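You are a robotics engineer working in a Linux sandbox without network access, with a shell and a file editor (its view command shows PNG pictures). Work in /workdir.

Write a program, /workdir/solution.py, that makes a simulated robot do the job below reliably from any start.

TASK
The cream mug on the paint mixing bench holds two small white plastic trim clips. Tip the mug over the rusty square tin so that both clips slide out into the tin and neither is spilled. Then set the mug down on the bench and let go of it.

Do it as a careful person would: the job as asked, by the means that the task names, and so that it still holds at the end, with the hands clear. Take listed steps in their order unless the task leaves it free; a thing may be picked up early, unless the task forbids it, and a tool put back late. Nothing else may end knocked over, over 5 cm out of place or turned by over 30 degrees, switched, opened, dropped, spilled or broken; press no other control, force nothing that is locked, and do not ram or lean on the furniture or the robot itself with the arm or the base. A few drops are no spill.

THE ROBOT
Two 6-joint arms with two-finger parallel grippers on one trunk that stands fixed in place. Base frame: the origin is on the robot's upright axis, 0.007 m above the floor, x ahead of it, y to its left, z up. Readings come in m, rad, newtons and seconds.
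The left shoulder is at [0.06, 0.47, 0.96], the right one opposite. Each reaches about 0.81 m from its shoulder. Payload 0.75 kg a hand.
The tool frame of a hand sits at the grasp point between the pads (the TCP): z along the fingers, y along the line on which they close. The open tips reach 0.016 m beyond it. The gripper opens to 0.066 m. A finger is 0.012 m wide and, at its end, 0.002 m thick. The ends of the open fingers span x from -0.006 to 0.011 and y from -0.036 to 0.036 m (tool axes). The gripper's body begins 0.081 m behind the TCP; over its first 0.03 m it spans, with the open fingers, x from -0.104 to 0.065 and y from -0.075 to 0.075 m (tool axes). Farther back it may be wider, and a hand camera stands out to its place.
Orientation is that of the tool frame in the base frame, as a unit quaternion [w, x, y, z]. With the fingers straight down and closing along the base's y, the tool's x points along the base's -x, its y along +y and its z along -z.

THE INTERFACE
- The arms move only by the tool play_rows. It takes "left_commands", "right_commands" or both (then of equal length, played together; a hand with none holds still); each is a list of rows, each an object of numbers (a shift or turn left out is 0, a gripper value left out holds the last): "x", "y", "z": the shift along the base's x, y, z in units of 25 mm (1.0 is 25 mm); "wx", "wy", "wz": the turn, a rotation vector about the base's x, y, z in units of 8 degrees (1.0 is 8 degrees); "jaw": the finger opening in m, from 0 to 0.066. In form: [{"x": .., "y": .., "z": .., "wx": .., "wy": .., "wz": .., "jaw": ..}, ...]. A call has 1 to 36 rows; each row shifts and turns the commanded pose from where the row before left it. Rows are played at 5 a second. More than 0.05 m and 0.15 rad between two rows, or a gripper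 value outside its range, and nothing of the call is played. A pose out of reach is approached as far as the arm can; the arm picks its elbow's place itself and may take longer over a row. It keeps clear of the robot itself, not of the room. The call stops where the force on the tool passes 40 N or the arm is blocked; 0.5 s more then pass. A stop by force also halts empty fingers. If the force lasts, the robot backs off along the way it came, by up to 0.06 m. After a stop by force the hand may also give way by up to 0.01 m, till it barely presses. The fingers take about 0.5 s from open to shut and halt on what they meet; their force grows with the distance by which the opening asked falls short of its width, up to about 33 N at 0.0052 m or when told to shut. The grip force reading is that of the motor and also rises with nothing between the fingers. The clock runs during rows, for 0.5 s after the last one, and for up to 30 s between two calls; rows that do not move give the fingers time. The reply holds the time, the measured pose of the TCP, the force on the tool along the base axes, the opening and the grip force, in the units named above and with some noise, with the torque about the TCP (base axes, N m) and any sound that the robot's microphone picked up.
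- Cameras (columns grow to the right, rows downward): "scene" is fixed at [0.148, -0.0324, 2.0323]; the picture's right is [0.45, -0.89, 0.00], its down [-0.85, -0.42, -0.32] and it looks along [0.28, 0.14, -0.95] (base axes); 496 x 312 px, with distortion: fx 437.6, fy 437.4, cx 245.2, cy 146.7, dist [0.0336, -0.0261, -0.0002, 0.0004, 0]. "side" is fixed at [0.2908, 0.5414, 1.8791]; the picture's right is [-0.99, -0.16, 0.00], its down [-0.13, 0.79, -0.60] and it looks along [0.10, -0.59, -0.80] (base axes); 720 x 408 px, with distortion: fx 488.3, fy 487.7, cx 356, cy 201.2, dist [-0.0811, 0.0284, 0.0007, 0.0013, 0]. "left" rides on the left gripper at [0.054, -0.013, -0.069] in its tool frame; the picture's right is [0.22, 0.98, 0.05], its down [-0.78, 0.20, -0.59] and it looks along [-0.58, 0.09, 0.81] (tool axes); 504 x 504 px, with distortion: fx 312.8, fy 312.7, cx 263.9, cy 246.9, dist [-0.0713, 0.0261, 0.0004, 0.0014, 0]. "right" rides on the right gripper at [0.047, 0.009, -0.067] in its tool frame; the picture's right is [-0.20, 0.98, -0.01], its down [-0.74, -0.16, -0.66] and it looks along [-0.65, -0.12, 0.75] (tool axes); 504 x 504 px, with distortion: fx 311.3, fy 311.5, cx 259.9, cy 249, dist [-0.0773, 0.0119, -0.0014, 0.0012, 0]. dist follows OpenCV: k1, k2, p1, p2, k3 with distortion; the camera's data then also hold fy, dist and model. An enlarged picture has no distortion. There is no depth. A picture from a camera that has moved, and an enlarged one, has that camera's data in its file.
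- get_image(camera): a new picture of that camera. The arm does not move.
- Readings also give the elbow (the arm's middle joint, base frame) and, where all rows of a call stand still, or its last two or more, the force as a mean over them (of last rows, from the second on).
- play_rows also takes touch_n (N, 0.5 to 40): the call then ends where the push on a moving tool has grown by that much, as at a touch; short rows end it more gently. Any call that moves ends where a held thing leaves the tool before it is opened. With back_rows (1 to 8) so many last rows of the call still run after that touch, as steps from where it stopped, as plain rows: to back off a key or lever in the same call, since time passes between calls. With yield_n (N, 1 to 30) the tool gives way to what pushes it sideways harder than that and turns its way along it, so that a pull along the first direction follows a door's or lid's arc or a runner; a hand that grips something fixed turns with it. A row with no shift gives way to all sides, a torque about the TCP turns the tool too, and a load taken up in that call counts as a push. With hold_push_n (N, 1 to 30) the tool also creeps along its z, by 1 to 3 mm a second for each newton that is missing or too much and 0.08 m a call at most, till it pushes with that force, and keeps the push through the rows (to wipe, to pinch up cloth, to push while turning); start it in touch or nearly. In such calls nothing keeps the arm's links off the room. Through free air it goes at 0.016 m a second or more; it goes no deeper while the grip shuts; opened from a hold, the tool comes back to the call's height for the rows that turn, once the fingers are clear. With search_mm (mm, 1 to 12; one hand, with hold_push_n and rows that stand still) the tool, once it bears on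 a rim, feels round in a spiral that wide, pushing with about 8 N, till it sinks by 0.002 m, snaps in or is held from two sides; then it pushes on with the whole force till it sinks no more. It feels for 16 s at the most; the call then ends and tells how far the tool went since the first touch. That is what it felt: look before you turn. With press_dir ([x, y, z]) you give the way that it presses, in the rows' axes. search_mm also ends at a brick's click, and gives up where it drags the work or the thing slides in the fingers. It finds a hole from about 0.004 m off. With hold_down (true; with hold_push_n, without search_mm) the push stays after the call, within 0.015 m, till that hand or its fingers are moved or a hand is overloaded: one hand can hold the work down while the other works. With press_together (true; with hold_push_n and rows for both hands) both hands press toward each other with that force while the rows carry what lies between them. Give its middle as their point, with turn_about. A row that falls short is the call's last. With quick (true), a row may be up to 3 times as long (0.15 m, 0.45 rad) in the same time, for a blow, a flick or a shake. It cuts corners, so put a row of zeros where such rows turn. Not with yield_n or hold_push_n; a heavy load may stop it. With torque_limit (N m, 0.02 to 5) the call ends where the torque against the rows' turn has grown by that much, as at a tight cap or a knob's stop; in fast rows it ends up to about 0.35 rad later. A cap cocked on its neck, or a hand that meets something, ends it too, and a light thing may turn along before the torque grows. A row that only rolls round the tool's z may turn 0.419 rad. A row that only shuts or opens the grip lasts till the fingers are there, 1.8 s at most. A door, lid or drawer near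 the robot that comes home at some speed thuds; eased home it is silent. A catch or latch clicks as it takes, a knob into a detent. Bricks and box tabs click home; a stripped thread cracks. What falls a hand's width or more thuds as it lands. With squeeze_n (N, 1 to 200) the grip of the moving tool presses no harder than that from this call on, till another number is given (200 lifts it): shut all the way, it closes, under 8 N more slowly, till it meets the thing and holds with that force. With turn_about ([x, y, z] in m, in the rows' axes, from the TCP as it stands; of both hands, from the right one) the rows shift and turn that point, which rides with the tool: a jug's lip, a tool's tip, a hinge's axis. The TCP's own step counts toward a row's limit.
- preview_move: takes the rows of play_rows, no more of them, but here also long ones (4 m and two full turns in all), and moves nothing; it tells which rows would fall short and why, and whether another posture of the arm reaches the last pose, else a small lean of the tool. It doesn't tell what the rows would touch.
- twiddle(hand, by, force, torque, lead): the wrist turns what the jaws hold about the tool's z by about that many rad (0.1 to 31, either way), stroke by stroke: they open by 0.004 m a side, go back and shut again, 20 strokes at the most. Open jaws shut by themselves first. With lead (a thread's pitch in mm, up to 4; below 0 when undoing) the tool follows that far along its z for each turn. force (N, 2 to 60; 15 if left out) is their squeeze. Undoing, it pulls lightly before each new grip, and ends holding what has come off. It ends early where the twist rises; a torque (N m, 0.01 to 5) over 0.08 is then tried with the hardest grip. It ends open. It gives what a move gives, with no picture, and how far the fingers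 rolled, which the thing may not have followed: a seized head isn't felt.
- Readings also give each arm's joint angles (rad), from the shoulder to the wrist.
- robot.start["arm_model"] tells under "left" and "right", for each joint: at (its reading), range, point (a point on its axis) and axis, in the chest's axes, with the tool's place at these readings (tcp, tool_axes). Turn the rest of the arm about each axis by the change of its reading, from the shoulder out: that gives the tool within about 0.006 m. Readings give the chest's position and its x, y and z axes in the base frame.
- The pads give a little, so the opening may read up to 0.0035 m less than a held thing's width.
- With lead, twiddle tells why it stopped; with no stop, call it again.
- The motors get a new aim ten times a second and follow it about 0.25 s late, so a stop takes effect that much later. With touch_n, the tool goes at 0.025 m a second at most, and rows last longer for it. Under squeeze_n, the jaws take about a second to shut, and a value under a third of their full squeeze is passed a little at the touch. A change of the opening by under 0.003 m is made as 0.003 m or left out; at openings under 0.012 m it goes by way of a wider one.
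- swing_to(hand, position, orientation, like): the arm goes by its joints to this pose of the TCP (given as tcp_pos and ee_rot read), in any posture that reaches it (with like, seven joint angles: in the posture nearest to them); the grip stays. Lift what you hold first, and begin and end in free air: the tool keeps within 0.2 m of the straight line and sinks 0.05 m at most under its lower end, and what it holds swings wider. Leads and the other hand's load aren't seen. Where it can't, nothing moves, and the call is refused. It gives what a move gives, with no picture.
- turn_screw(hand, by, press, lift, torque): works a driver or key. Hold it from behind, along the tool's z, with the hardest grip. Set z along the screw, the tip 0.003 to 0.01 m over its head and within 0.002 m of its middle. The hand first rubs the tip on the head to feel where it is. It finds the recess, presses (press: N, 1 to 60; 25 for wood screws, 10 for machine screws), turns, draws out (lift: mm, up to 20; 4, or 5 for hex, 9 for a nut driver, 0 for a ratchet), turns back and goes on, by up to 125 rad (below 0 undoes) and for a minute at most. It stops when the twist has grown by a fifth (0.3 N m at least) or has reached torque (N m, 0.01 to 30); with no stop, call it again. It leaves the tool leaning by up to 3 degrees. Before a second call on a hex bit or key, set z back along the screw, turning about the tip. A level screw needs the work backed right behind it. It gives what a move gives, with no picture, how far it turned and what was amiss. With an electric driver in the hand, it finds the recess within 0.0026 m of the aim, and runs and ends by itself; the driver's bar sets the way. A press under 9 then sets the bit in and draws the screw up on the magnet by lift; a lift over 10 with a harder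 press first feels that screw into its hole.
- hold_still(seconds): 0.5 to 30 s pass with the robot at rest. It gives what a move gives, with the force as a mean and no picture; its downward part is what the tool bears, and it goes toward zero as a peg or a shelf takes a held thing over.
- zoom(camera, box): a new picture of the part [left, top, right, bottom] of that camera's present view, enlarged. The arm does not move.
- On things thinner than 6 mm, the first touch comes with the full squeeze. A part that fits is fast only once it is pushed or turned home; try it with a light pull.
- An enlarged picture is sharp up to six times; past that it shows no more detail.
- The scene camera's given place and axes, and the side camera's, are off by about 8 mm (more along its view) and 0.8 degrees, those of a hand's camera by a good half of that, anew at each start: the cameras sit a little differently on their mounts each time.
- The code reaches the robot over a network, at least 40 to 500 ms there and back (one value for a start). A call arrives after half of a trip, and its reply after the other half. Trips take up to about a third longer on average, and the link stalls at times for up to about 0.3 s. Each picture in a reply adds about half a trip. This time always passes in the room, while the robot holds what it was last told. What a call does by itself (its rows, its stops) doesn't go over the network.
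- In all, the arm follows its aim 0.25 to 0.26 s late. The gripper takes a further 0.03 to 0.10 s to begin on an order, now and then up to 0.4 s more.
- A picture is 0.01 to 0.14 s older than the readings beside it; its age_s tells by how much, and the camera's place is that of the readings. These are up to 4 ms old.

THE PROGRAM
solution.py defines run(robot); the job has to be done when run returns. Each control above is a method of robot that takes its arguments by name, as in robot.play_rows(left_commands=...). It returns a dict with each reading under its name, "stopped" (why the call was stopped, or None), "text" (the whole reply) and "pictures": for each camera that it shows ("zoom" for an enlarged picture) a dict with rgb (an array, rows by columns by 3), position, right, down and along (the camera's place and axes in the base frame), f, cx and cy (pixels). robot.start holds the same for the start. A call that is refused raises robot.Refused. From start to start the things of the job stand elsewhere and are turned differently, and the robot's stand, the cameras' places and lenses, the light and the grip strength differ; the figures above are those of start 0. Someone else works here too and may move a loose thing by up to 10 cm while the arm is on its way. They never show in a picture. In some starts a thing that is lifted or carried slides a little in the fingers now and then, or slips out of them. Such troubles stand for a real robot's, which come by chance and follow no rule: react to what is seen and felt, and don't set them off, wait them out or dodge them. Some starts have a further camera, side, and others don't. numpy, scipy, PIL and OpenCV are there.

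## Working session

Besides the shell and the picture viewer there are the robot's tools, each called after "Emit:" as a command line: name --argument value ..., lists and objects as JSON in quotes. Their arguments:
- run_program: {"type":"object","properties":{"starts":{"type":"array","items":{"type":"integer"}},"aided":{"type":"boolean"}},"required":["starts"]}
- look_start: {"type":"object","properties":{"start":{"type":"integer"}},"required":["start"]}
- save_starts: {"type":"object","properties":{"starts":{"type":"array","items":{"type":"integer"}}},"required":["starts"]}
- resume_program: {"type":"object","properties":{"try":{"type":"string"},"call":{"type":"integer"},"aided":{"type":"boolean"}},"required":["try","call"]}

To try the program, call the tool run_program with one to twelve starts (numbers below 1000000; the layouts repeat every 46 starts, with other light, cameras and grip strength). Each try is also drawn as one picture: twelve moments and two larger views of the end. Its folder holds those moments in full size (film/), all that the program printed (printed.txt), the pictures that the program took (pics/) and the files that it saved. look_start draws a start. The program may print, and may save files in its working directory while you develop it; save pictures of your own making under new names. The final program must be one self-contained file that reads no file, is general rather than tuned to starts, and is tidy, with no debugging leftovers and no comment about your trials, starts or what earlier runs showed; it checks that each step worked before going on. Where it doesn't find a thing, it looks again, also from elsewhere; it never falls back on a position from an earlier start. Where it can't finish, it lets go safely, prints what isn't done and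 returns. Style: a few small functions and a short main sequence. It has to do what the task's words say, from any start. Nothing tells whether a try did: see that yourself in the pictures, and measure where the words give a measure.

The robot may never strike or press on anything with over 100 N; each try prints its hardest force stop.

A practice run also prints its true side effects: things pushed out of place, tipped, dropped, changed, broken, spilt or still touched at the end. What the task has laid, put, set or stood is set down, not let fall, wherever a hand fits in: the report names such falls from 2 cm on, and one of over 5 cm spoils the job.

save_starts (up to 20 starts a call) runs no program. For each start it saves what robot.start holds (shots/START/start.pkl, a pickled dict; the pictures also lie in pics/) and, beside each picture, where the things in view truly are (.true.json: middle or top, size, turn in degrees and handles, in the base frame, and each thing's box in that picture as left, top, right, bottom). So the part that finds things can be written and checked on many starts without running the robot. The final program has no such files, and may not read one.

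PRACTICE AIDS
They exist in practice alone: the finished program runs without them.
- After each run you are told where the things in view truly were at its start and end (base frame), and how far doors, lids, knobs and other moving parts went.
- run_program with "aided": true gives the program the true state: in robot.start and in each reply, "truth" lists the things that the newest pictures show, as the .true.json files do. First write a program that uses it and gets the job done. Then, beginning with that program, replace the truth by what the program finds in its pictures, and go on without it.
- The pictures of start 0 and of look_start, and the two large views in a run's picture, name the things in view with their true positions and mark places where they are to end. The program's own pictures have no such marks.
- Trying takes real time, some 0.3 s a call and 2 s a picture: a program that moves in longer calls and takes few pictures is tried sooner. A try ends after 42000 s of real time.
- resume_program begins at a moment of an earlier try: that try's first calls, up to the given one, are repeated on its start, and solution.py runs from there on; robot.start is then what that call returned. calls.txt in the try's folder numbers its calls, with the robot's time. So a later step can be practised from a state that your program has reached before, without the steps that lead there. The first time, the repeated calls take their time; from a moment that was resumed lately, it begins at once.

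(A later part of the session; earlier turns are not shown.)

Emit:
run_program --starts '[59,65,47,56]' --aided true

```text
start 59: the program ran to its end; ended at 247 s after 193 calls; force stops 0; side effects: none; picture: runs/024_start59/film.png
truly, at the start (base frame, m): mug middle [0.572, 0.005, 0.921], turned 179.0 degrees; rusty brush tin middle [0.587, 0.203, 0.936], turned 120.0 degrees; masking tape roll middle [0.427, 0.478, 0.886], turned -151.0 degrees; masking tape roll middle [0.408, 0.707, 0.886], turned -36.0 degrees; spray gun cup middle [0.362, 0.842, 0.931], turned -100.0 degrees
truly, at the end (base frame, m): mug middle [0.542, -0.013, 0.921], turned -157.0 degrees; rusty brush tin middle [0.587, 0.203, 0.936], turned 120.0 degrees; trim clip middle [0.605, 0.249, 0.882], turned -136.0 degrees; trim clip middle [0.549, 0.239, 0.882], turned -71.0 degrees; masking tape roll middle [0.427, 0.478, 0.886], turned -151.0 degrees; masking tape roll middle [0.408, 0.707, 0.886], turned -36.0 degrees; spray gun cup middle [0.362, 0.842, 0.931], turned -100.0 degrees
truly, parts that move: mixing bench right drawer slides from 0 (shut) to 336 (open) mm: 60.1 at the start, 60.1 to 60.1 on the way, 60.1 at the end; kitchen scale tare button slides from 0 (shut) to 2 (open) mm: -0 at the start, -0 to -0 on the way, -0 at the end
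The mug has been emptied over the tin and stands on the bench.

start 65: the program ran to its end; ended at 219 s after 185 calls; force stops 0; side effects: none; picture: runs/024_start65/film.png
truly, at the start (base frame, m): mug middle [0.48, 0.036, 0.919], turned 174.0 degrees; rusty brush tin middle [0.491, 0.169, 0.934], turned 70.0 degrees; masking tape roll middle [0.329, 0.481, 0.884], turned -90.0 degrees; spray gun cup middle [0.326, 0.635, 0.929], turned -104.0 degrees; masking tape roll middle [0.338, 0.278, 0.925], turned -58.0 degrees; spray gun cup middle [0.465, 0.631, 0.929], turned -105.0 degrees; engine enamel tin middle [0.339, 0.78, 0.921], turned -105.0 degrees; gun washer start button middle [0.566, 0.668, 0.942], slid to -0.0 (shut 0.0, open 0.004); mixing cup middle [0.598, -0.313, 0.927], turned -91.0 degrees; stirring stick middle [0.364, -0.17, 0.876], turned -62.0 degrees; mixing bench middle drawer middle [0.443, 0.471, 0.732], slid to 0.0 (shut 0.0, open 0.336)
truly, at the end (base frame, m): mug middle [0.42, 0.003, 0.919], turned -116.0 degrees; rusty brush tin middle [0.491, 0.169, 0.934], turned 70.0 degrees; trim clip middle [0.514, 0.216, 0.88], turned -116.0 degrees; masking tape roll middle [0.329, 0.481, 0.884], turned -90.0 degrees; spray gun cup middle [0.326, 0.635, 0.929], turned -104.0 degrees; masking tape roll middle [0.338, 0.278, 0.925], turned -58.0 degrees; spray gun cup middle [0.465, 0.631, 0.929], turned -105.0 degrees; engine enamel tin middle [0.339, 0.78, 0.921], turned -105.0 degrees; gun washer start button middle [0.566, 0.668, 0.942], slid to -0.0 (shut 0.0, open 0.004); mixing cup middle [0.598, -0.313, 0.927], turned -91.0 degrees; stirring stick middle [0.364, -0.17, 0.876], turned -62.0 degrees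; mixing bench middle drawer middle [0.443, 0.471, 0.732], slid to 0.0 (shut 0.0, open 0.336)
truly, parts that move: gun washer start button slides from 0 (shut) to 4 (open) mm: -0 at the start, -0 to -0 on the way, -0 at the end; mixing bench middle drawer slides from 0 (shut) to 336 (open) mm: 0 at the start, 0 to 0 on the way, 0 at the end; mixing bench right drawer slides from 0 (shut) to 336 (open) mm: 0 at the start, 0 to 0 on the way, 0 at the end; kitchen scale tare button slides from 0 (shut) to 2 (open) mm: -0 at the start, -0 to -0 on the way, -0 at the end
The mug has been emptied over the tin and stands on the bench.

start 47: the program ran to its end; ended at 140 s after 105 calls; force stops 0; side effects: none; picture: runs/024_start47/film.png
truly, at the start (base frame, m): mug middle [0.534, -0.216, 0.934], turned -159.0 degrees; rusty brush tin middle [0.449, 0.017, 0.949], turned 62.0 degrees; trim clip middle [0.539, -0.214, 0.902], turned -69.0 degrees; trim clip middle [0.563, -0.205, 0.902], turned -69.0 degrees; masking tape roll middle [0.296, 0.472, 0.899], turned -83.0 degrees; spray gun cup middle [0.273, 0.625, 0.944], turned -96.0 degrees; spray gun cup middle [0.412, 0.639, 0.944], turned -98.0 degrees; masking tape roll middle [0.32, 0.303, 0.899], turned -94.0 degrees; stirring stick middle [0.431, -0.367, 0.89], turned -23.0 degrees; gun washer start button middle [0.507, 0.688, 0.956], slid to -0.0 (shut 0.0, open 0.004); engine enamel tin middle [0.268, 0.77, 0.935], turned -98.0 degrees; mixing bench middle drawer middle [0.409, 0.477, 0.746], slid to 0.0 (shut 0.0, open 0.336)
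truly, at the end (base frame, m): mug middle [0.533, -0.176, 0.934], turned 167.0 degrees; rusty brush tin middle [0.449, 0.017, 0.949], turned 62.0 degrees; masking tape roll middle [0.296, 0.472, 0.899], turned -83.0 degrees; spray gun cup middle [0.273, 0.625, 0.944], turned -96.0 degrees; spray gun cup middle [0.412, 0.639, 0.944], turned -98.0 degrees; masking tape roll middle [0.32, 0.303, 0.899], turned -94.0 degrees; stirring stick middle [0.431, -0.367, 0.89], turned -23.0 degrees; gun washer start button middle [0.507, 0.688, 0.956], slid to -0.0 (shut 0.0, open 0.004); engine enamel tin middle [0.268, 0.77, 0.935], turned -98.0 degrees; mixing bench middle drawer middle [0.409, 0.477, 0.746], slid to 0.0 (shut 0.0, open 0.336)
truly, parts that move: gun washer start button slides from 0 (shut) to 4 (open) mm: -0 at the start, -0 to -0 on the way, -0 at the end; mixing bench middle drawer slides from 0 (shut) to 336 (open) mm: 0 at the start, 0 to 0 on the way, 0 at the end; mixing bench right drawer slides from 0 (shut) to 336 (open) mm: 0 at the start, 0 to 0 on the way, 0 at the end; kitchen scale tare button slides from 0 (shut) to 2 (open) mm: -0 at the start, -0 to -0 on the way, -0 at the end
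The mug has been emptied over the tin and stands on the bench.

start 56: the program ran to its end; ended at 142 s after 124 calls; force stops 0; side effects: none; picture: runs/024_start56/film.png
truly, at the start (base frame, m): mug middle [0.461, -0.068, 0.925], turned -172.0 degrees; rusty brush tin middle [0.451, 0.084, 0.94], turned 55.0 degrees; trim clip middle [0.466, -0.068, 0.893], turned -82.0 degrees; trim clip middle [0.491, -0.064, 0.893], turned -82.0 degrees; masking tape roll middle [0.282, 0.468, 0.89], turned -86.0 degrees; spray gun cup middle [0.269, 0.621, 0.935], turned -100.0 degrees; spray gun cup middle [0.408, 0.627, 0.935], turned -101.0 degrees; masking tape roll middle [0.297, 0.297, 0.89], turned -98.0 degrees; stirring stick middle [0.411, -0.306, 0.882], turned -47.0 degrees; gun washer start button middle [0.506, 0.671, 0.948], slid to -0.0 (shut 0.0, open 0.004); mixing cup middle [0.565, -0.34, 0.933], turned -57.0 degrees; engine enamel tin middle [0.272, 0.767, 0.927], turned -101.0 degrees; mixing bench middle drawer middle [0.396, 0.466, 0.738], slid to 0.0 (shut 0.0, open 0.336)
truly, at the end (base frame, m): mug middle [0.479, -0.091, 0.925], turned 172.0 degrees; rusty brush tin middle [0.451, 0.084, 0.94], turned 55.0 degrees; trim clip middle [0.461, 0.051, 0.888], turned 100.0 degrees; trim clip middle [0.436, 0.051, 0.886], turned 40.0 degrees; masking tape roll middle [0.282, 0.468, 0.89], turned -86.0 degrees; spray gun cup middle [0.269, 0.621, 0.935], turned -100.0 degrees; spray gun cup middle [0.408, 0.627, 0.935], turned -101.0 degrees; masking tape roll middle [0.297, 0.297, 0.89], turned -98.0 degrees; stirring stick middle [0.411, -0.306, 0.882], turned -47.0 degrees; gun washer start button middle [0.506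, 0.671, 0.948], slid to -0.0 (shut 0.0, open 0.004); mixing cup middle [0.565, -0.34, 0.933], turned -57.0 degrees; engine enamel tin middle [0.272, 0.767, 0.927], turned -101.0 degrees; mixing bench middle drawer middle [0.396, 0.466, 0.738], slid to 0.0 (shut 0.0, open 0.336)
truly, parts that move: gun washer start button slides from 0 (shut) to 4 (open) mm: -0 at the start, -0 to -0 on the way, -0 at the end; mixing bench middle drawer slides from 0 (shut) to 336 (open) mm: 0 at the start, 0 to 0 on the way, 0 at the end; mixing bench right drawer slides from 0 (shut) to 336 (open) mm: 0 at the start, 0 to 0 on the way, 0 at the end; kitchen scale tare button slides from 0 (shut) to 2 (open) mm: -0 at the start, -0 to -0 on the way, -0 at the end
The mug has been emptied over the tin and stands on the bench.
```

```bash
cd /workdir && python3 dev/g.py 024; ls runs/024_start59/pics/*.png | tail -28 | xargs -n1 basename | tr '\n' ' '
```

```text
024_start47  <.35> rGRIP9.3/24 aim[.60 T11/13 w7.4] <.36> aim[.43 T13/13 w7.4] <.46> aim[.54 T9/11 w7.4] <.36> aim[.47 T15/11 w7.4] <.36> {T103 7,-2,35} ! {T118 -19,-2,34} ! {T133 -29,-3,40} {T148 -36,-9,52} <.39> lan[.52 T11/9 w7.4] lan[.52 T8/9 w7.4] <.39> 
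     OK / 
024_start56  <.44> rGRIP9.5/24 aim[.45 T8/10 w7.3] <.42> aim[.48 T12/10 w7.3] <.46> {T100 9,-1,33} {T115 -16,-0,29} ! {T131 -25,0,40} {T146 -35,-7,51} pou[.35 T152/146 w7.4] pou[.29 T146/146 w7.4] aim[.50 T8/10 w7.3] <.44> aim[.45 T13/10 w7.3] <.48> {T103 7,-9,41} {T119 -19,-9,40} {T133 -28,-8,48} {T163 -42,-11,77} pou[.36 T175/163 w7.4] pou[.33 T166/163 w7.4] <.44> lan[.53 T6/9 w7.3] lan[.40 T9/9 w7.3] t4 <.45> 
     OK / 
024_start59  <.49> lGRIP9.7/32 shift_mug <.49> <.45> lGRIP9.5/32 aim[.49 T8/8 w7.0] <.47> aim[.47 T7/8 w7.0] <.43> {T105 5,1,36} ! {T121 -22,-1,35} ! {T135 -30,-2,44} {T150 -39,6,55} <.45> lan[.42 T7/9 w6.3] lan[.46 T9/9 w6.3] t11 t10 t10 t9 <.47> 
     OK / 
024_start65  <.41> rGRIP11.1/33 shift_mug <.44> <.43> lGRIP9.2/33 aim[.41 T14/6 w7.0] <.46> aim[.42 T4/6 w7.0] <.45> {T102 7,4,38} {T117 -20,2,38} !! {T133 -31,0,45} {T147 -37,9,58} <.42> lan[.40 T7/7 w6.7] lan[.39 T5/7 w6.7] t11 t7 t4 <.43> 
     OK / 
166_zoom.png 167_zoom.png 180_zoom.png 181_zoom.png 182_left.png 184_zoom.png 185_zoom.png 186_left.png 188_zoom.png 189_zoom.png 190_left.png 192_zoom.png 193_zoom.png 194_left.png 196_zoom.png 197_zoom.png 198_left.png 201_zoom.png 202_zoom.png 203_left.png 205_zoom.png 206_zoom.png 207_left.png 219_scene.png 220_zoom.png 221_zoom.png 222_scene.png 223_side.png 
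```

```bash
cd /workdir && python3 - <<'E'
import cv2,numpy as np
d='runs/024_start59/pics/'
rows=[]
for ids in ((180,188,196,201,205),(181,189,197,202,206)):
    rows.append(np.hstack([cv2.resize((lambda im:im[:,(im.shape[1]-im.shape[0])//2:][:,:im.shape[0]])(cv2.imread(d+f'{i}_zoom.png')),(360,360)) for i in ids]))
rows.append(np.hstack([cv2.resize(cv2.imread(d+f'{i}_left.png')[::-1,::-1],(360,360)) for i in (182,190,198,203,207)]))
cv2.imwrite('view/a.png',np.vstack(rows))
E
grep -E "sink|let_go| jaw " runs/024_start59/log.txt | tail -16 | cut -c1-140
```

```text
198.0 l sink 1 510.6 -68.2 928.9 -64.8 17.5 6.3 w 6.3/22 F 18 e0.009 j-65,-21,51 ([0.543, -0.025, 0.935], -153.0, 23) 
198.9 l sink 1 511.0 -68.5 924.0 -64.8 17.5 6.3 w 6.3/22 F 19 e0.009 j-64,-21,50 ([0.543, -0.025, 0.931], -153.0, 23) 
199.9 l sink 1 511.3 -69.5 923.0 -64.7 17.3 6.5 w 6.3/22 F 19 e0.009 j-63,-21,48 ([0.544, -0.026, 0.93], -153.0, 22) 
200.9 l sink 1 511.1 -70.4 922.4 -64.6 17.0 6.9 w 6.3/22 F 16 e0.009 j-62,-22,47 ([0.544, -0.027, 0.93], -153.0, 22) 
204.5 l jaw 8 509.6 -70.7 921.2 -64.9 17.2 7.2 w 23.8/0 F 3 e0.009 j-63,-22,47 ([0.548, -0.022, 0.929], -150.0, 14) 
206.8 l let_go 1 507.4 -69.3 916.0 -64.8 18.2 6.1 w 23.9/0 F 18 e0.009 j-63,-21,49 ([0.546, -0.022, 0.927], -149.0, 11) 
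209.2 l let_go 2 505.8 -59.5 915.9 -63.7 20.1 3.6 w 24.1/1 F 19 e0.010 j-65,-19,53 ([0.545, -0.018, 0.926], -157.0, 10) 
211.4 l let_go 1 503.6 -53.2 916.7 -62.8 21.3 1.7 w 24.1/0 F 21 e0.011 j-66,-18,56 ([0.543, -0.014, 0.926], -162.0, 10) 
213.6 l let_go 1 501.3 -49.3 919.2 -62.8 22.1 -0.5 w 24.1/1 F 22 e0.011 j-68,-18,60 ([0.541, -0.013, 0.926], -165.0, 9) 
217.5 l jaw 8 501.2 -49.2 919.9 -62.6 22.2 -0.3 w 33.7/0 F 4 e0.011 j-67,-18,60 ([0.542, -0.015, 0.926], -156.0, 6) 
220.2 l let_go 4 483.8 -24.0 930.6 -63.3 22.5 -0.8 w 33.8/0 F 21 e0.010 j-63,-20,55 ([0.542, -0.013, 0.921], -157.0, 0) 
224.2 l jaw 8 483.6 -23.7 930.5 -63.2 22.5 -0.9 w 50.0/0 F 2 e0.010 j-63,-20,55 ([0.542, -0.013, 0.921], -157.0, 0) 
226.3 l let_go 6 463.4 25.0 957.2 -62.9 21.7 0.0 w 50.0/0 F 18 e0.008 j-59,-23,48 ([0.542, -0.013, 0.921], -157.0, 0) 
227.4 l let_go 2 461.5 27.4 953.9 -62.9 21.6 0.1 w 50.0/0 F 17 e0.008 j-57,-24,46 ([0.542, -0.013, 0.921], -157.0, 0) 
229.8 l jaw 8 461.8 27.6 954.3 -62.9 21.3 0.3 w 0.0/25 F 16 e0.008 j-57,-24,45 ([0.542, -0.013, 0.921], -157.0, 0) 
242.9 l jaw 8 299.3 470.0 1154.5 164.0 89.2 164.1 w 66.1/0 F 1 einf j-0,109,0 ([0.542, -0.013, 0.921], -157.0, 0) 
```

View /workdir/view/a.png

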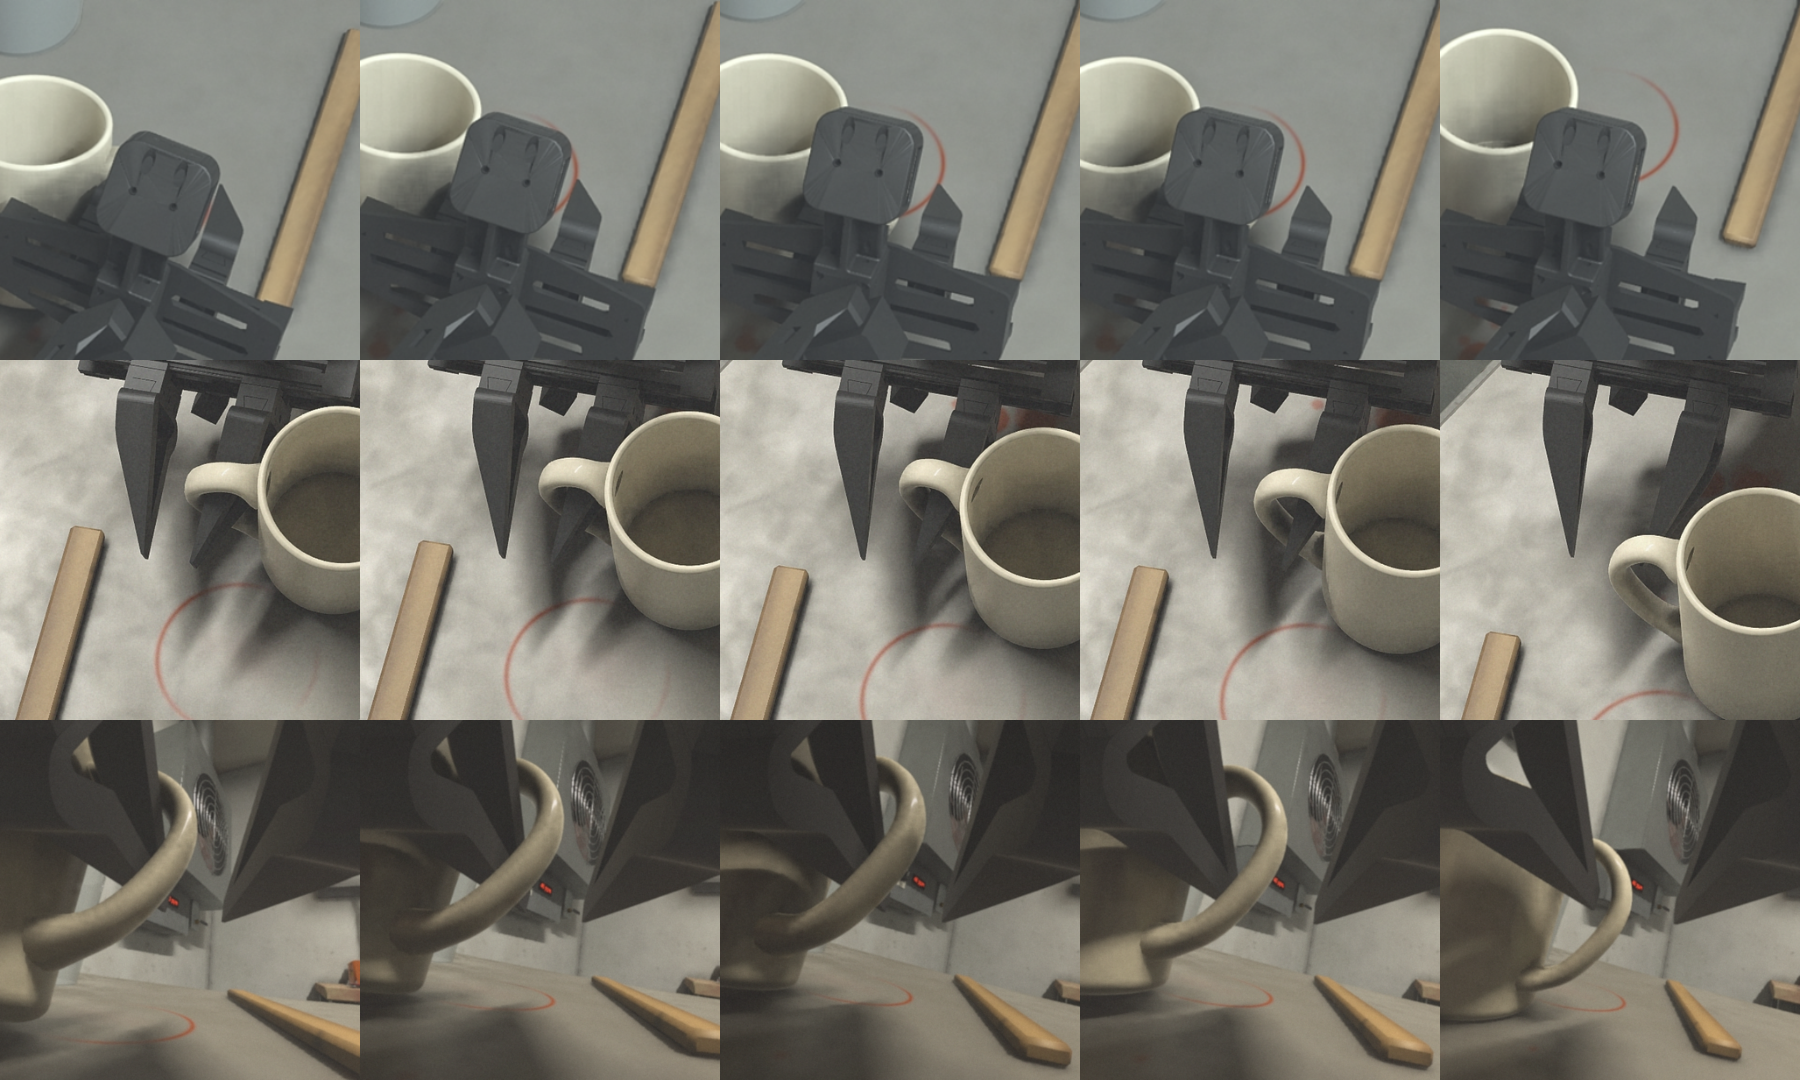

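```bash
cd /workdir && cp dev/main.py dev/main_v9.py; cat dev/main.py dev/dbg.py > solution.py; echo "_BLIND = ['side']" >> solution.py
```

```text
(no output)
```

Emit:
run_program --starts '[92,94,95,97,101,103,104,106,108,110,111,16]' --aided true

```text
start 92: the program ran to its end; ended at 195 s after 136 calls; force stops 0; side effects: none; picture: runs/025_start92/film.png
truly, at the start (base frame, m): mug middle [0.481, 0.006, 0.92], turned 174.0 degrees; rusty brush tin middle [0.477, 0.16, 0.935], turned -106.0 degrees; trim clip middle [0.486, 0.005, 0.889], turned -96.0 degrees; trim clip middle [0.511, 0.002, 0.889], turned -96.0 degrees; masking tape roll middle [0.334, 0.512, 0.885], turned -90.0 degrees; spray gun cup middle [0.332, 0.666, 0.93], turned -104.0 degrees; masking tape roll middle [0.395, 0.32, 0.885], turned -140.0 degrees; spray gun cup middle [0.471, 0.661, 0.93], turned -105.0 degrees; gun washer start button middle [0.572, 0.698, 0.943], slid to -0.0 (shut 0.0, open 0.004); engine enamel tin middle [0.346, 0.811, 0.922], turned -105.0 degrees; mixing cup middle [0.6, -0.283, 0.928], turned -92.0 degrees; stirring stick middle [0.33, -0.148, 0.877], turned -86.0 degrees; mixing bench middle drawer middle [0.421, 0.503, 0.733], slid to 0.0268 (shut 0.0, open 0.336)
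truly, at the end (base frame, m): mug middle [0.442, -0.015, 0.92], turned -113.0 degrees; rusty brush tin middle [0.477, 0.16, 0.935], turned -106.0 degrees; trim clip middle [0.431, 0.165, 0.884], turned -173.0 degrees; trim clip middle [0.442, 0.179, 0.882], turned 24.0 degrees; masking tape roll middle [0.334, 0.512, 0.885], turned -90.0 degrees; spray gun cup middle [0.332, 0.666, 0.93], turned -104.0 degrees; masking tape roll middle [0.395, 0.32, 0.885], turned -140.0 degrees; spray gun cup middle [0.471, 0.661, 0.93], turned -105.0 degrees; gun washer start button middle [0.572, 0.698, 0.943], slid to -0.0 (shut 0.0, open 0.004); engine enamel tin middle [0.346, 0.811, 0.922], turned -105.0 degrees; mixing cup middle [0.6, -0.283, 0.928], turned -92.0 degrees; stirring stick middle [0.33, -0.148, 0.877], turned -86.0 degrees; mixing bench middle drawer middle [0.421, 0.503, 0.733], slid to 0.0268 (shut 0.0, open 0.336)
truly, parts that move: gun washer start button slides from 0 (shut) to 4 (open) mm: -0 at the start, -0 to -0 on the way, -0 at the end; mixing bench middle drawer slides from 0 (shut) to 336 (open) mm: 26.8 at the start, 26.8 to 26.8 on the way, 26.8 at the end; mixing bench right drawer slides from 0 (shut) to 336 (open) mm: 0 at the start, 0 to 0 on the way, 0 at the end; kitchen scale tare button slides from 0 (shut) to 2 (open) mm: -0 at the start, -0 to -0 on the way, -0 at the end
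The mug has been emptied over the tin and stands on the bench.

start 94: the program ran to its end; ended at 202 s after 144 calls; force stops 0; side effects: none; picture: runs/025_start94/film.png
truly, at the start (base frame, m): mug middle [0.539, -0.02, 0.928], turned 165.0 degrees; rusty brush tin middle [0.548, 0.313, 0.943], turned 4.0 degrees; trim clip middle [0.544, -0.021, 0.896], turned -105.0 degrees; trim clip middle [0.569, -0.028, 0.896], turned -105.0 degrees; masking tape roll middle [0.407, 0.315, 0.934], turned 153.0 degrees; spray gun cup middle [0.433, 0.645, 0.938], turned -129.0 degrees; masking tape roll middle [0.479, 0.509, 0.893], turned -102.0 degrees; stirring stick middle [0.426, -0.221, 0.884], turned -60.0 degrees; mixing cup middle [0.613, -0.362, 0.936], turned -87.0 degrees; spray gun cup middle [0.62, 0.61, 0.938], turned -138.0 degrees; engine enamel tin middle [0.453, 0.803, 0.929], turned -109.0 degrees
truly, at the end (base frame, m): mug middle [0.546, -0.064, 0.928], turned -174.0 degrees; rusty brush tin middle [0.548, 0.313, 0.943], turned 4.0 degrees; masking tape roll middle [0.407, 0.315, 0.934], turned 153.0 degrees; spray gun cup middle [0.433, 0.645, 0.938], turned -129.0 degrees; masking tape roll middle [0.479, 0.509, 0.893], turned -102.0 degrees; stirring stick middle [0.426, -0.221, 0.884], turned -60.0 degrees; mixing cup middle [0.613, -0.362, 0.936], turned -87.0 degrees; spray gun cup middle [0.62, 0.61, 0.938], turned -138.0 degrees; engine enamel tin middle [0.453, 0.803, 0.929], turned -109.0 degrees
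truly, parts that move: kitchen scale tare button slides from 0 (shut) to 2 (open) mm: -0 at the start, -0 to -0 on the way, -0 at the end; mixing bench right drawer slides from 0 (shut) to 336 (open) mm: 55.9 at the start, 55.9 to 55.9 on the way, 55.9 at the end; mixing bench middle drawer slides from 0 (shut) to 336 (open) mm: 0 at the start, 0 to 0 on the way, 0 at the end; gun washer start button slides from 0 (shut) to 4 (open) mm: -0 at the start, -0 to -0 on the way, -0 at the end
The mug has been emptied over the tin and stands on the bench.

start 95: the program ran to its end; ended at 239 s after 138 calls; force stops 0; side effects: none; picture: runs/025_start95/film.png
truly, at the start (base frame, m): mug middle [0.614, -0.076, 0.93], turned -158.0 degrees; rusty brush tin middle [0.52, 0.061, 0.945], turned -65.0 degrees; trim clip middle [0.619, -0.074, 0.898], turned -68.0 degrees; trim clip middle [0.643, -0.065, 0.898], turned -68.0 degrees; masking tape roll middle [0.329, 0.542, 0.895], turned -51.0 degrees; masking tape roll middle [0.358, 0.381, 0.895], turned -120.0 degrees; spray gun cup middle [0.303, 0.716, 0.94], turned -99.0 degrees; spray gun cup middle [0.443, 0.723, 0.94], turned -100.0 degrees; kitchen scale tare button middle [0.573, 0.346, 0.901], slid to -0.0 (shut 0.0, open 0.002); stirring stick middle [0.519, -0.277, 0.886], turned -114.0 degrees; gun washer start button middle [0.54, 0.768, 0.952], slid to -0.0 (shut 0.0, open 0.004); mixing bench middle drawer middle [0.432, 0.562, 0.743], slid to 0.0 (shut 0.0, open 0.336)
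truly, at the end (base frame, m): mug middle [0.562, -0.099, 0.93], turned -173.0 degrees; rusty brush tin middle [0.52, 0.061, 0.945], turned -65.0 degrees; trim clip middle [0.558, 0.066, 0.893], turned -119.0 degrees; trim clip middle [0.497, 0.099, 0.891], turned 42.0 degrees; masking tape roll middle [0.329, 0.542, 0.895], turned -51.0 degrees; masking tape roll middle [0.358, 0.381, 0.895], turned -120.0 degrees; spray gun cup middle [0.303, 0.716, 0.94], turned -99.0 degrees; spray gun cup middle [0.443, 0.723, 0.94], turned -100.0 degrees; stirring stick middle [0.519, -0.277, 0.886], turned -114.0 degrees; kitchen scale tare button middle [0.573, 0.346, 0.901], slid to -0.0 (shut 0.0, open 0.002); gun washer start button middle [0.54, 0.768, 0.952], slid to -0.0 (shut 0.0, open 0.004); mixing bench middle drawer middle [0.432, 0.562, 0.743], slid to 0.0 (shut 0.0, open 0.336)
truly, parts that move: kitchen scale tare button slides from 0 (shut) to 2 (open) mm: -0 at the start, -0 to -0 on the way, -0 at the end; gun washer start button slides from 0 (shut) to 4 (open) mm: -0 at the start, -0 to -0 on the way, -0 at the end; mixing bench middle drawer slides from 0 (shut) to 336 (open) mm: 0 at the start, 0 to 0 on the way, 0 at the end; mixing bench right drawer slides from 0 (shut) to 336 (open) mm: 58.6 at the start, 58.6 to 58.6 on the way, 58.6 at the end
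The mug has been emptied over the tin and stands on the bench.

start 97: the program ran to its end; ended at 156 s after 111 calls; force stops 0; side effects: none; picture: runs/025_start97/film.png
truly, at the start (base frame, m): mug middle [0.389, -0.095, 0.921], turned 173.0 degrees; rusty brush tin middle [0.351, 0.089, 0.936], turned -16.0 degrees; trim clip middle [0.394, -0.096, 0.889], turned -97.0 degrees; trim clip middle [0.42, -0.099, 0.889], turned -97.0 degrees; masking tape roll middle [0.275, 0.526, 0.886], turned -82.0 degrees; masking tape roll middle [0.324, 0.371, 0.886], turned -106.0 degrees; spray gun cup middle [0.25, 0.678, 0.931], turned -96.0 degrees; spray gun cup middle [0.389, 0.694, 0.931], turned -97.0 degrees; stirring stick middle [0.347, -0.251, 0.878], turned -92.0 degrees; gun washer start button middle [0.483, 0.745, 0.944], slid to -0.0 (shut 0.0, open 0.004); engine enamel tin middle [0.243, 0.823, 0.923], turned -97.0 degrees; kitchen scale tare button middle [0.616, 0.302, 0.893], slid to -0.0 (shut 0.0, open 0.002)
truly, at the end (base frame, m): mug middle [0.397, -0.077, 0.921], turned 152.0 degrees; rusty brush tin middle [0.351, 0.089, 0.936], turned -16.0 degrees; trim clip middle [0.367, 0.101, 0.882], turned 35.0 degrees; trim clip middle [0.316, 0.05, 0.882], turned -94.0 degrees; masking tape roll middle [0.275, 0.526, 0.886], turned -82.0 degrees; masking tape roll middle [0.324, 0.371, 0.886], turned -106.0 degrees; spray gun cup middle [0.25, 0.678, 0.931], turned -96.0 degrees; spray gun cup middle [0.389, 0.694, 0.931], turned -97.0 degrees; stirring stick middle [0.347, -0.251, 0.878], turned -92.0 degrees; gun washer start button middle [0.483, 0.745, 0.944], slid to -0.0 (shut 0.0, open 0.004); engine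 enamel tin middle [0.243, 0.823, 0.923], turned -97.0 degrees; kitchen scale tare button middle [0.616, 0.302, 0.893], slid to -0.0 (shut 0.0, open 0.002)
truly, parts that move: gun washer start button slides from 0 (shut) to 4 (open) mm: -0 at the start, -0 to -0 on the way, -0 at the end; kitchen scale tare button slides from 0 (shut) to 2 (open) mm: -0 at the start, -0 to -0 on the way, -0 at the end; mixing bench middle drawer slides from 0 (shut) to 336 (open) mm: 0 at the start, 0 to 0 on the way, 0 at the end
The mug has been emptied over the tin and stands on the bench.

start 101: the program ran to its end; ended at 153 s after 85 calls; force stops 0; side effects: none; picture: runs/025_start101/film.png
truly, at the start (base frame, m): mug middle [0.455, -0.114, 0.936], turned 164.0 degrees; rusty brush tin middle [0.46, 0.053, 0.951], turned -110.0 degrees; trim clip middle [0.459, -0.115, 0.904], turned -106.0 degrees; trim clip middle [0.484, -0.122, 0.904], turned -106.0 degrees; masking tape roll middle [0.333, 0.462, 0.901], turned -91.0 degrees; spray gun cup middle [0.334, 0.617, 0.946], turned -105.0 degrees; masking tape roll middle [0.331, 0.292, 0.901], turned -103.0 degrees; spray gun cup middle [0.473, 0.609, 0.946], turned -106.0 degrees; stirring stick middle [0.345, -0.25, 0.892], turned -94.0 degrees; engine enamel tin middle [0.351, 0.761, 0.937], turned -107.0 degrees; gun washer start button middle [0.575, 0.643, 0.958], slid to -0.0 (shut 0.0, open 0.004); mixing cup middle [0.602, -0.327, 0.944], turned -131.0 degrees; mixing bench middle drawer middle [0.446, 0.45, 0.749], slid to 0.0 (shut 0.0, open 0.336)
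truly, at the end (base frame, m): mug middle [0.466, -0.119, 0.936], turned 140.0 degrees; rusty brush tin middle [0.46, 0.053, 0.951], turned -110.0 degrees; trim clip middle [0.477, 0.013, 0.897], turned -12.0 degrees; trim clip middle [0.425, 0.036, 0.897], turned -85.0 degrees; masking tape roll middle [0.333, 0.462, 0.901], turned -91.0 degrees; spray gun cup middle [0.334, 0.617, 0.946], turned -105.0 degrees; masking tape roll middle [0.331, 0.292, 0.901], turned -103.0 degrees; spray gun cup middle [0.473, 0.609, 0.946], turned -106.0 degrees; stirring stick middle [0.345, -0.25, 0.892], turned -94.0 degrees; engine enamel tin middle [0.351, 0.761, 0.937], turned -107.0 degrees; gun washer start button middle [0.575, 0.643, 0.958], slid to -0.0 (shut 0.0, open 0.004); mixing cup middle [0.602, -0.327, 0.944], turned -131.0 degrees; mixing bench middle drawer middle [0.446, 0.45, 0.749], slid to 0.0 (shut 0.0, open 0.336)
truly, parts that move: gun washer start button slides from 0 (shut) to 4 (open) mm: -0 at the start, -0 to -0 on the way, -0 at the end; mixing bench middle drawer slides from 0 (shut) to 336 (open) mm: 0 at the start, 0 to 0 on the way, 0 at the end; mixing bench right drawer slides from 0 (shut) to 336 (open) mm: 0 at the start, 0 to 0 on the way, 0 at the end; kitchen scale tare button slides from 0 (shut) to 2 (open) mm: -0 at the start, -0 to -0 on the way, -0 at the end
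The mug has been emptied over the tin and stands on the bench.

start 103: the program ran to its end; ended at 119 s after 83 calls; force stops 0; side effects: none; picture: runs/025_start103/film.png
truly, at the start (base frame, m): mug middle [0.389, -0.159, 0.931], turned 173.0 degrees; rusty brush tin middle [0.458, 0.025, 0.946], turned -127.0 degrees; masking tape roll middle [0.386, 0.472, 0.896], turned -94.0 degrees; spray gun cup middle [0.395, 0.626, 0.941], turned -108.0 degrees; stirring stick middle [0.337, -0.338, 0.888], turned -72.0 degrees; masking tape roll middle [0.375, 0.301, 0.896], turned -106.0 degrees; spray gun cup middle [0.533, 0.611, 0.941], turned -109.0 degrees; mixing cup middle [0.603, -0.399, 0.939], turned -121.0 degrees; engine enamel tin middle [0.419, 0.769, 0.933], turned -110.0 degrees; gun washer start button middle [0.637, 0.64, 0.954], slid to -0.0 (shut 0.0, open 0.004)
truly, at the end (base frame, m): mug middle [0.402, -0.144, 0.931], turned 149.0 degrees; rusty brush tin middle [0.458, 0.025, 0.946], turned -127.0 degrees; masking tape roll middle [0.386, 0.472, 0.896], turned -94.0 degrees; stirring stick middle [0.337, -0.338, 0.888], turned -72.0 degrees; spray gun cup middle [0.395, 0.626, 0.941], turned -108.0 degrees; masking tape roll middle [0.375, 0.301, 0.896], turned -106.0 degrees; spray gun cup middle [0.533, 0.611, 0.941], turned -109.0 degrees; mixing cup middle [0.603, -0.399, 0.939], turned -121.0 degrees; engine enamel tin middle [0.419, 0.769, 0.933], turned -110.0 degrees; gun washer start button middle [0.637, 0.64, 0.954], slid to -0.0 (shut 0.0, open 0.004)
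truly, parts that move: gun washer start button slides from 0 (shut) to 4 (open) mm: -0 at the start, -0 to -0 on the way, -0 at the end; mixing bench right drawer slides from 0 (shut) to 336 (open) mm: 0 at the start, 0 to 0 on the way, 0 at the end; kitchen scale tare button slides from 0 (shut) to 2 (open) mm: -0 at the start, -0 to -0 on the way, -0 at the end
The mug has been emptied over the tin and stands on the bench.

start 104: the program ran to its end; ended at 152 s after 88 calls; force stops 0; side effects: none; picture: runs/025_start104/film.png
truly, at the start (base frame, m): mug middle [0.468, -0.112, 0.928], turned 175.0 degrees; rusty brush tin middle [0.563, 0.181, 0.943], turned 93.0 degrees; masking tape roll middle [0.364, 0.532, 0.933], turned 106.0 degrees; masking tape roll middle [0.405, 0.342, 0.933], turned -55.0 degrees; spray gun cup middle [0.351, 0.685, 0.938], turned -100.0 degrees; spray gun cup middle [0.49, 0.691, 0.938], turned -101.0 degrees; stirring stick middle [0.432, -0.254, 0.884], turned -57.0 degrees; engine enamel tin middle [0.355, 0.831, 0.929], turned -101.0 degrees; gun washer start button middle [0.588, 0.735, 0.95], slid to -0.0 (shut 0.0, open 0.004)
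truly, at the end (base frame, m): mug middle [0.482, -0.091, 0.928], turned -166.0 degrees; rusty brush tin middle [0.563, 0.181, 0.943], turned 93.0 degrees; masking tape roll middle [0.364, 0.532, 0.933], turned 106.0 degrees; masking tape roll middle [0.405, 0.342, 0.933], turned -55.0 degrees; spray gun cup middle [0.351, 0.685, 0.938], turned -100.0 degrees; spray gun cup middle [0.49, 0.691, 0.938], turned -101.0 degrees; stirring stick middle [0.432, -0.254, 0.884], turned -57.0 degrees; engine enamel tin middle [0.355, 0.831, 0.929], turned -101.0 degrees; gun washer start button middle [0.588, 0.735, 0.95], slid to -0.0 (shut 0.0, open 0.004)
truly, parts that move: gun washer start button slides from 0 (shut) to 4 (open) mm: -0 at the start, -0 to -0 on the way, -0 at the end; kitchen scale tare button slides from 0 (shut) to 2 (open) mm: -0 at the start, -0 to -0 on the way, -0 at the end; mixing bench right drawer slides from 0 (shut) to 336 (open) mm: 0 at the start, 0 to 0 on the way, 0 at the end
The mug has been emptied over the tin and stands on the bench.

start 106: the program ran to its end; ended at 156 s after 84 calls; force stops 0; side effects: none; picture: runs/025_start106/film.png
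truly, at the start (base frame, m): mug middle [0.465, -0.142, 0.926], turned 172.0 degrees; rusty brush tin middle [0.397, 0.102, 0.941], turned 112.0 degrees; masking tape roll middle [0.404, 0.512, 0.891], turned -93.0 degrees; spray gun cup middle [0.409, 0.667, 0.936], turned -107.0 degrees; stirring stick middle [0.41, -0.324, 0.882], turned -73.0 degrees; masking tape roll middle [0.448, 0.336, 0.891], turned -110.0 degrees; mixing cup middle [0.58, -0.328, 0.933], turned -135.0 degrees; spray gun cup middle [0.548, 0.655, 0.936], turned -108.0 degrees; engine enamel tin middle [0.43, 0.811, 0.927], turned -108.0 degrees
truly, at the end (base frame, m): mug middle [0.476, -0.116, 0.926], turned 152.0 degrees; rusty brush tin middle [0.397, 0.102, 0.941], turned 112.0 degrees; trim clip middle [0.357, 0.127, 0.889], turned -158.0 degrees; masking tape roll middle [0.404, 0.512, 0.891], turned -93.0 degrees; spray gun cup middle [0.409, 0.667, 0.936], turned -107.0 degrees; stirring stick middle [0.41, -0.324, 0.882], turned -73.0 degrees; masking tape roll middle [0.448, 0.336, 0.891], turned -110.0 degrees; spray gun cup middle [0.548, 0.655, 0.936], turned -108.0 degrees; mixing cup middle [0.58, -0.328, 0.933], turned -135.0 degrees; engine enamel tin middle [0.43, 0.811, 0.927], turned -108.0 degrees; mixing bench middle drawer middle [0.472, 0.501, 0.739], slid to 0.0444 (shut 0.0, open 0.336)
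truly, parts that move: mixing bench right drawer slides from 0 (shut) to 336 (open) mm: 0 at the start, 0 to 0 on the way, 0 at the end; kitchen scale tare button slides from 0 (shut) to 2 (open) mm: -0 at the start, -0 to -0 on the way, -0 at the end; mixing bench middle drawer slides from 0 (shut) to 336 (open) mm: 44.4 at the start, 44.4 to 44.4 on the way, 44.4 at the end
The mug has been emptied over the tin and stands on the bench.

start 108: the program ran to its end; ended at 130 s after 80 calls; force stops 1, the hardest at 40 N; side effects: none; picture: runs/025_start108/film.png
truly, at the start (base frame, m): mug middle [0.593, -0.093, 0.934], turned 166.0 degrees; rusty brush tin middle [0.545, 0.06, 0.949], turned 165.0 degrees; trim clip middle [0.597, -0.094, 0.902], turned -104.0 degrees; trim clip middle [0.623, -0.1, 0.902], turned -104.0 degrees; masking tape roll middle [0.406, 0.516, 0.94], turned -77.0 degrees; masking tape roll middle [0.411, 0.345, 0.94], turned -11.0 degrees; spray gun cup middle [0.401, 0.67, 0.944], turned -103.0 degrees; spray gun cup middle [0.541, 0.668, 0.944], turned -104.0 degrees; stirring stick middle [0.523, -0.284, 0.891], turned -62.0 degrees; engine enamel tin middle [0.413, 0.815, 0.936], turned -104.0 degrees
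truly, at the end (base frame, m): mug middle [0.618, -0.111, 0.934], turned 141.0 degrees; rusty brush tin middle [0.545, 0.059, 0.949], turned 165.0 degrees; trim clip middle [0.576, 0.066, 0.895], turned -157.0 degrees; trim clip middle [0.539, 0.019, 0.895], turned 122.0 degrees; masking tape roll middle [0.406, 0.516, 0.94], turned -77.0 degrees; masking tape roll middle [0.411, 0.345, 0.94], turned -11.0 degrees; spray gun cup middle [0.401, 0.67, 0.944], turned -103.0 degrees; spray gun cup middle [0.541, 0.668, 0.944], turned -104.0 degrees; stirring stick middle [0.523, -0.284, 0.891], turned -62.0 degrees; engine enamel tin middle [0.413, 0.815, 0.936], turned -104.0 degrees
truly, parts that move: mixing bench right drawer slides from 0 (shut) to 336 (open) mm: 0 at the start, 0 to 0 on the way, 0 at the end; kitchen scale tare button slides from 0 (shut) to 2 (open) mm: -0 at the start, -0 to -0 on the way, -0 at the end
The mug has been emptied over the tin and stands on the bench.

start 110: the program ran to its end; ended at 122 s after 84 calls; force stops 0; side effects: none; picture: runs/025_start110/film.png
truly, at the start (base frame, m): mug middle [0.498, -0.169, 0.926], turned -174.0 degrees; rusty brush tin middle [0.482, 0.022, 0.941], turned 11.0 degrees; trim clip middle [0.502, -0.169, 0.894], turned -84.0 degrees; trim clip middle [0.528, -0.166, 0.894], turned -84.0 degrees; masking tape roll middle [0.369, 0.551, 0.891], turned -88.0 degrees; masking tape roll middle [0.376, 0.38, 0.891], turned -100.0 degrees; stirring stick middle [0.375, -0.299, 0.883], turned -118.0 degrees; spray gun cup middle [0.362, 0.705, 0.936], turned -102.0 degrees; spray gun cup middle [0.501, 0.705, 0.936], turned -103.0 degrees; engine enamel tin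 middle [0.371, 0.85, 0.928], turned -104.0 degrees
truly, at the end (base frame, m): mug middle [0.498, -0.164, 0.926], turned 160.0 degrees; rusty brush tin middle [0.482, 0.022, 0.941], turned 11.0 degrees; trim clip middle [0.502, 0.074, 0.887], turned -141.0 degrees; trim clip middle [0.445, -0.014, 0.887], turned 15.0 degrees; masking tape roll middle [0.369, 0.551, 0.891], turned -88.0 degrees; masking tape roll middle [0.376, 0.38, 0.891], turned -100.0 degrees; stirring stick middle [0.375, -0.299, 0.883], turned -118.0 degrees; spray gun cup middle [0.362, 0.705, 0.936], turned -102.0 degrees; spray gun cup middle [0.501, 0.705, 0.936], turned -103.0 degrees; engine enamel tin middle [0.371, 0.85, 0.928], turned -104.0 degrees
truly, parts that move: kitchen scale tare button slides from 0 (shut) to 2 (open) mm: -0 at the start, -0 to -0 on the way, -0 at the end
The mug has been emptied over the tin and stands on the bench.

start 111: the program ran to its end; ended at 221 s after 151 calls; force stops 0; side effects: none; picture: runs/025_start111/film.png
truly, at the start (base frame, m): mug middle [0.48, 0.036, 0.919], turned 174.0 degrees; rusty brush tin middle [0.491, 0.169, 0.934], turned 70.0 degrees; masking tape roll middle [0.329, 0.481, 0.884], turned -90.0 degrees; spray gun cup middle [0.326, 0.635, 0.929], turned -104.0 degrees; masking tape roll middle [0.338, 0.278, 0.925], turned -58.0 degrees; spray gun cup middle [0.465, 0.631, 0.929], turned -105.0 degrees; engine enamel tin middle [0.339, 0.78, 0.921], turned -105.0 degrees; gun washer start button middle [0.566, 0.668, 0.942], slid to -0.0 (shut 0.0, open 0.004); mixing cup middle [0.598, -0.313, 0.927], turned -91.0 degrees; stirring stick middle [0.364, -0.17, 0.876], turned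 -62.0 degrees; mixing bench middle drawer middle [0.443, 0.471, 0.732], slid to 0.0 (shut 0.0, open 0.336)
truly, at the end (base frame, m): mug middle [0.389, -0.059, 0.919], turned -171.0 degrees; rusty brush tin middle [0.491, 0.169, 0.934], turned 70.0 degrees; trim clip middle [0.541, 0.169, 0.88], turned -54.0 degrees; trim clip middle [0.505, 0.161, 0.88], turned 17.0 degrees; masking tape roll middle [0.329, 0.481, 0.884], turned -90.0 degrees; spray gun cup middle [0.326, 0.635, 0.929], turned -104.0 degrees; masking tape roll middle [0.338, 0.278, 0.925], turned -58.0 degrees; spray gun cup middle [0.465, 0.631, 0.929], turned -105.0 degrees; engine enamel tin middle [0.339, 0.78, 0.921], turned -105.0 degrees; mixing cup middle [0.598, -0.313, 0.927], turned -91.0 degrees; stirring stick middle [0.364, -0.17, 0.876], turned -62.0 degrees
truly, parts that move: gun washer start button slides from 0 (shut) to 4 (open) mm: -0 at the start, -0 to -0 on the way, -0 at the end; mixing bench middle drawer slides from 0 (shut) to 336 (open) mm: 0 at the start, 0 to 0 on the way, 0 at the end; kitchen scale tare button slides from 0 (shut) to 2 (open) mm: -0 at the start, -0 to -0 on the way, -0 at the end; mixing bench right drawer slides from 0 (shut) to 336 (open) mm: 0 at the start, 0 to 0 on the way, 0 at the end
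The mug has been emptied over the tin and stands on the bench.

start 16: the program ran to its end; ended at 129 s after 81 calls; force stops 1, the hardest at 40 N; side effects: none; picture: runs/025_start16/film.png
truly, at the start (base frame, m): mug middle [0.593, -0.093, 0.934], turned 166.0 degrees; rusty brush tin middle [0.545, 0.06, 0.949], turned 165.0 degrees; trim clip middle [0.597, -0.094, 0.902], turned -104.0 degrees; trim clip middle [0.623, -0.1, 0.902], turned -104.0 degrees; masking tape roll middle [0.406, 0.516, 0.94], turned -77.0 degrees; masking tape roll middle [0.411, 0.345, 0.94], turned -11.0 degrees; spray gun cup middle [0.401, 0.67, 0.944], turned -103.0 degrees; spray gun cup middle [0.541, 0.668, 0.944], turned -104.0 degrees; stirring stick middle [0.523, -0.284, 0.891], turned -62.0 degrees; engine enamel tin middle [0.413, 0.815, 0.936], turned -104.0 degrees
truly, at the end (base frame, m): mug middle [0.612, -0.094, 0.934], turned 137.0 degrees; rusty brush tin middle [0.545, 0.06, 0.949], turned 165.0 degrees; trim clip middle [0.508, 0.093, 0.897], turned -81.0 degrees; trim clip middle [0.5, 0.045, 0.895], turned -108.0 degrees; masking tape roll middle [0.406, 0.516, 0.94], turned -77.0 degrees; masking tape roll middle [0.411, 0.345, 0.94], turned -11.0 degrees; spray gun cup middle [0.401, 0.67, 0.944], turned -103.0 degrees; spray gun cup middle [0.541, 0.668, 0.944], turned -104.0 degrees; stirring stick middle [0.523, -0.284, 0.891], turned -62.0 degrees; engine enamel tin middle [0.413, 0.815, 0.936], turned -104.0 degrees
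truly, parts that move: mixing bench right drawer slides from 0 (shut) to 336 (open) mm: 0 at the start, 0 to 0 on the way, 0 at the end; kitchen scale tare button slides from 0 (shut) to 2 (open) mm: -0 at the start, -0 to -0 on the way, -0 at the end
The mug has been emptied over the tin and stands on the bench.
```

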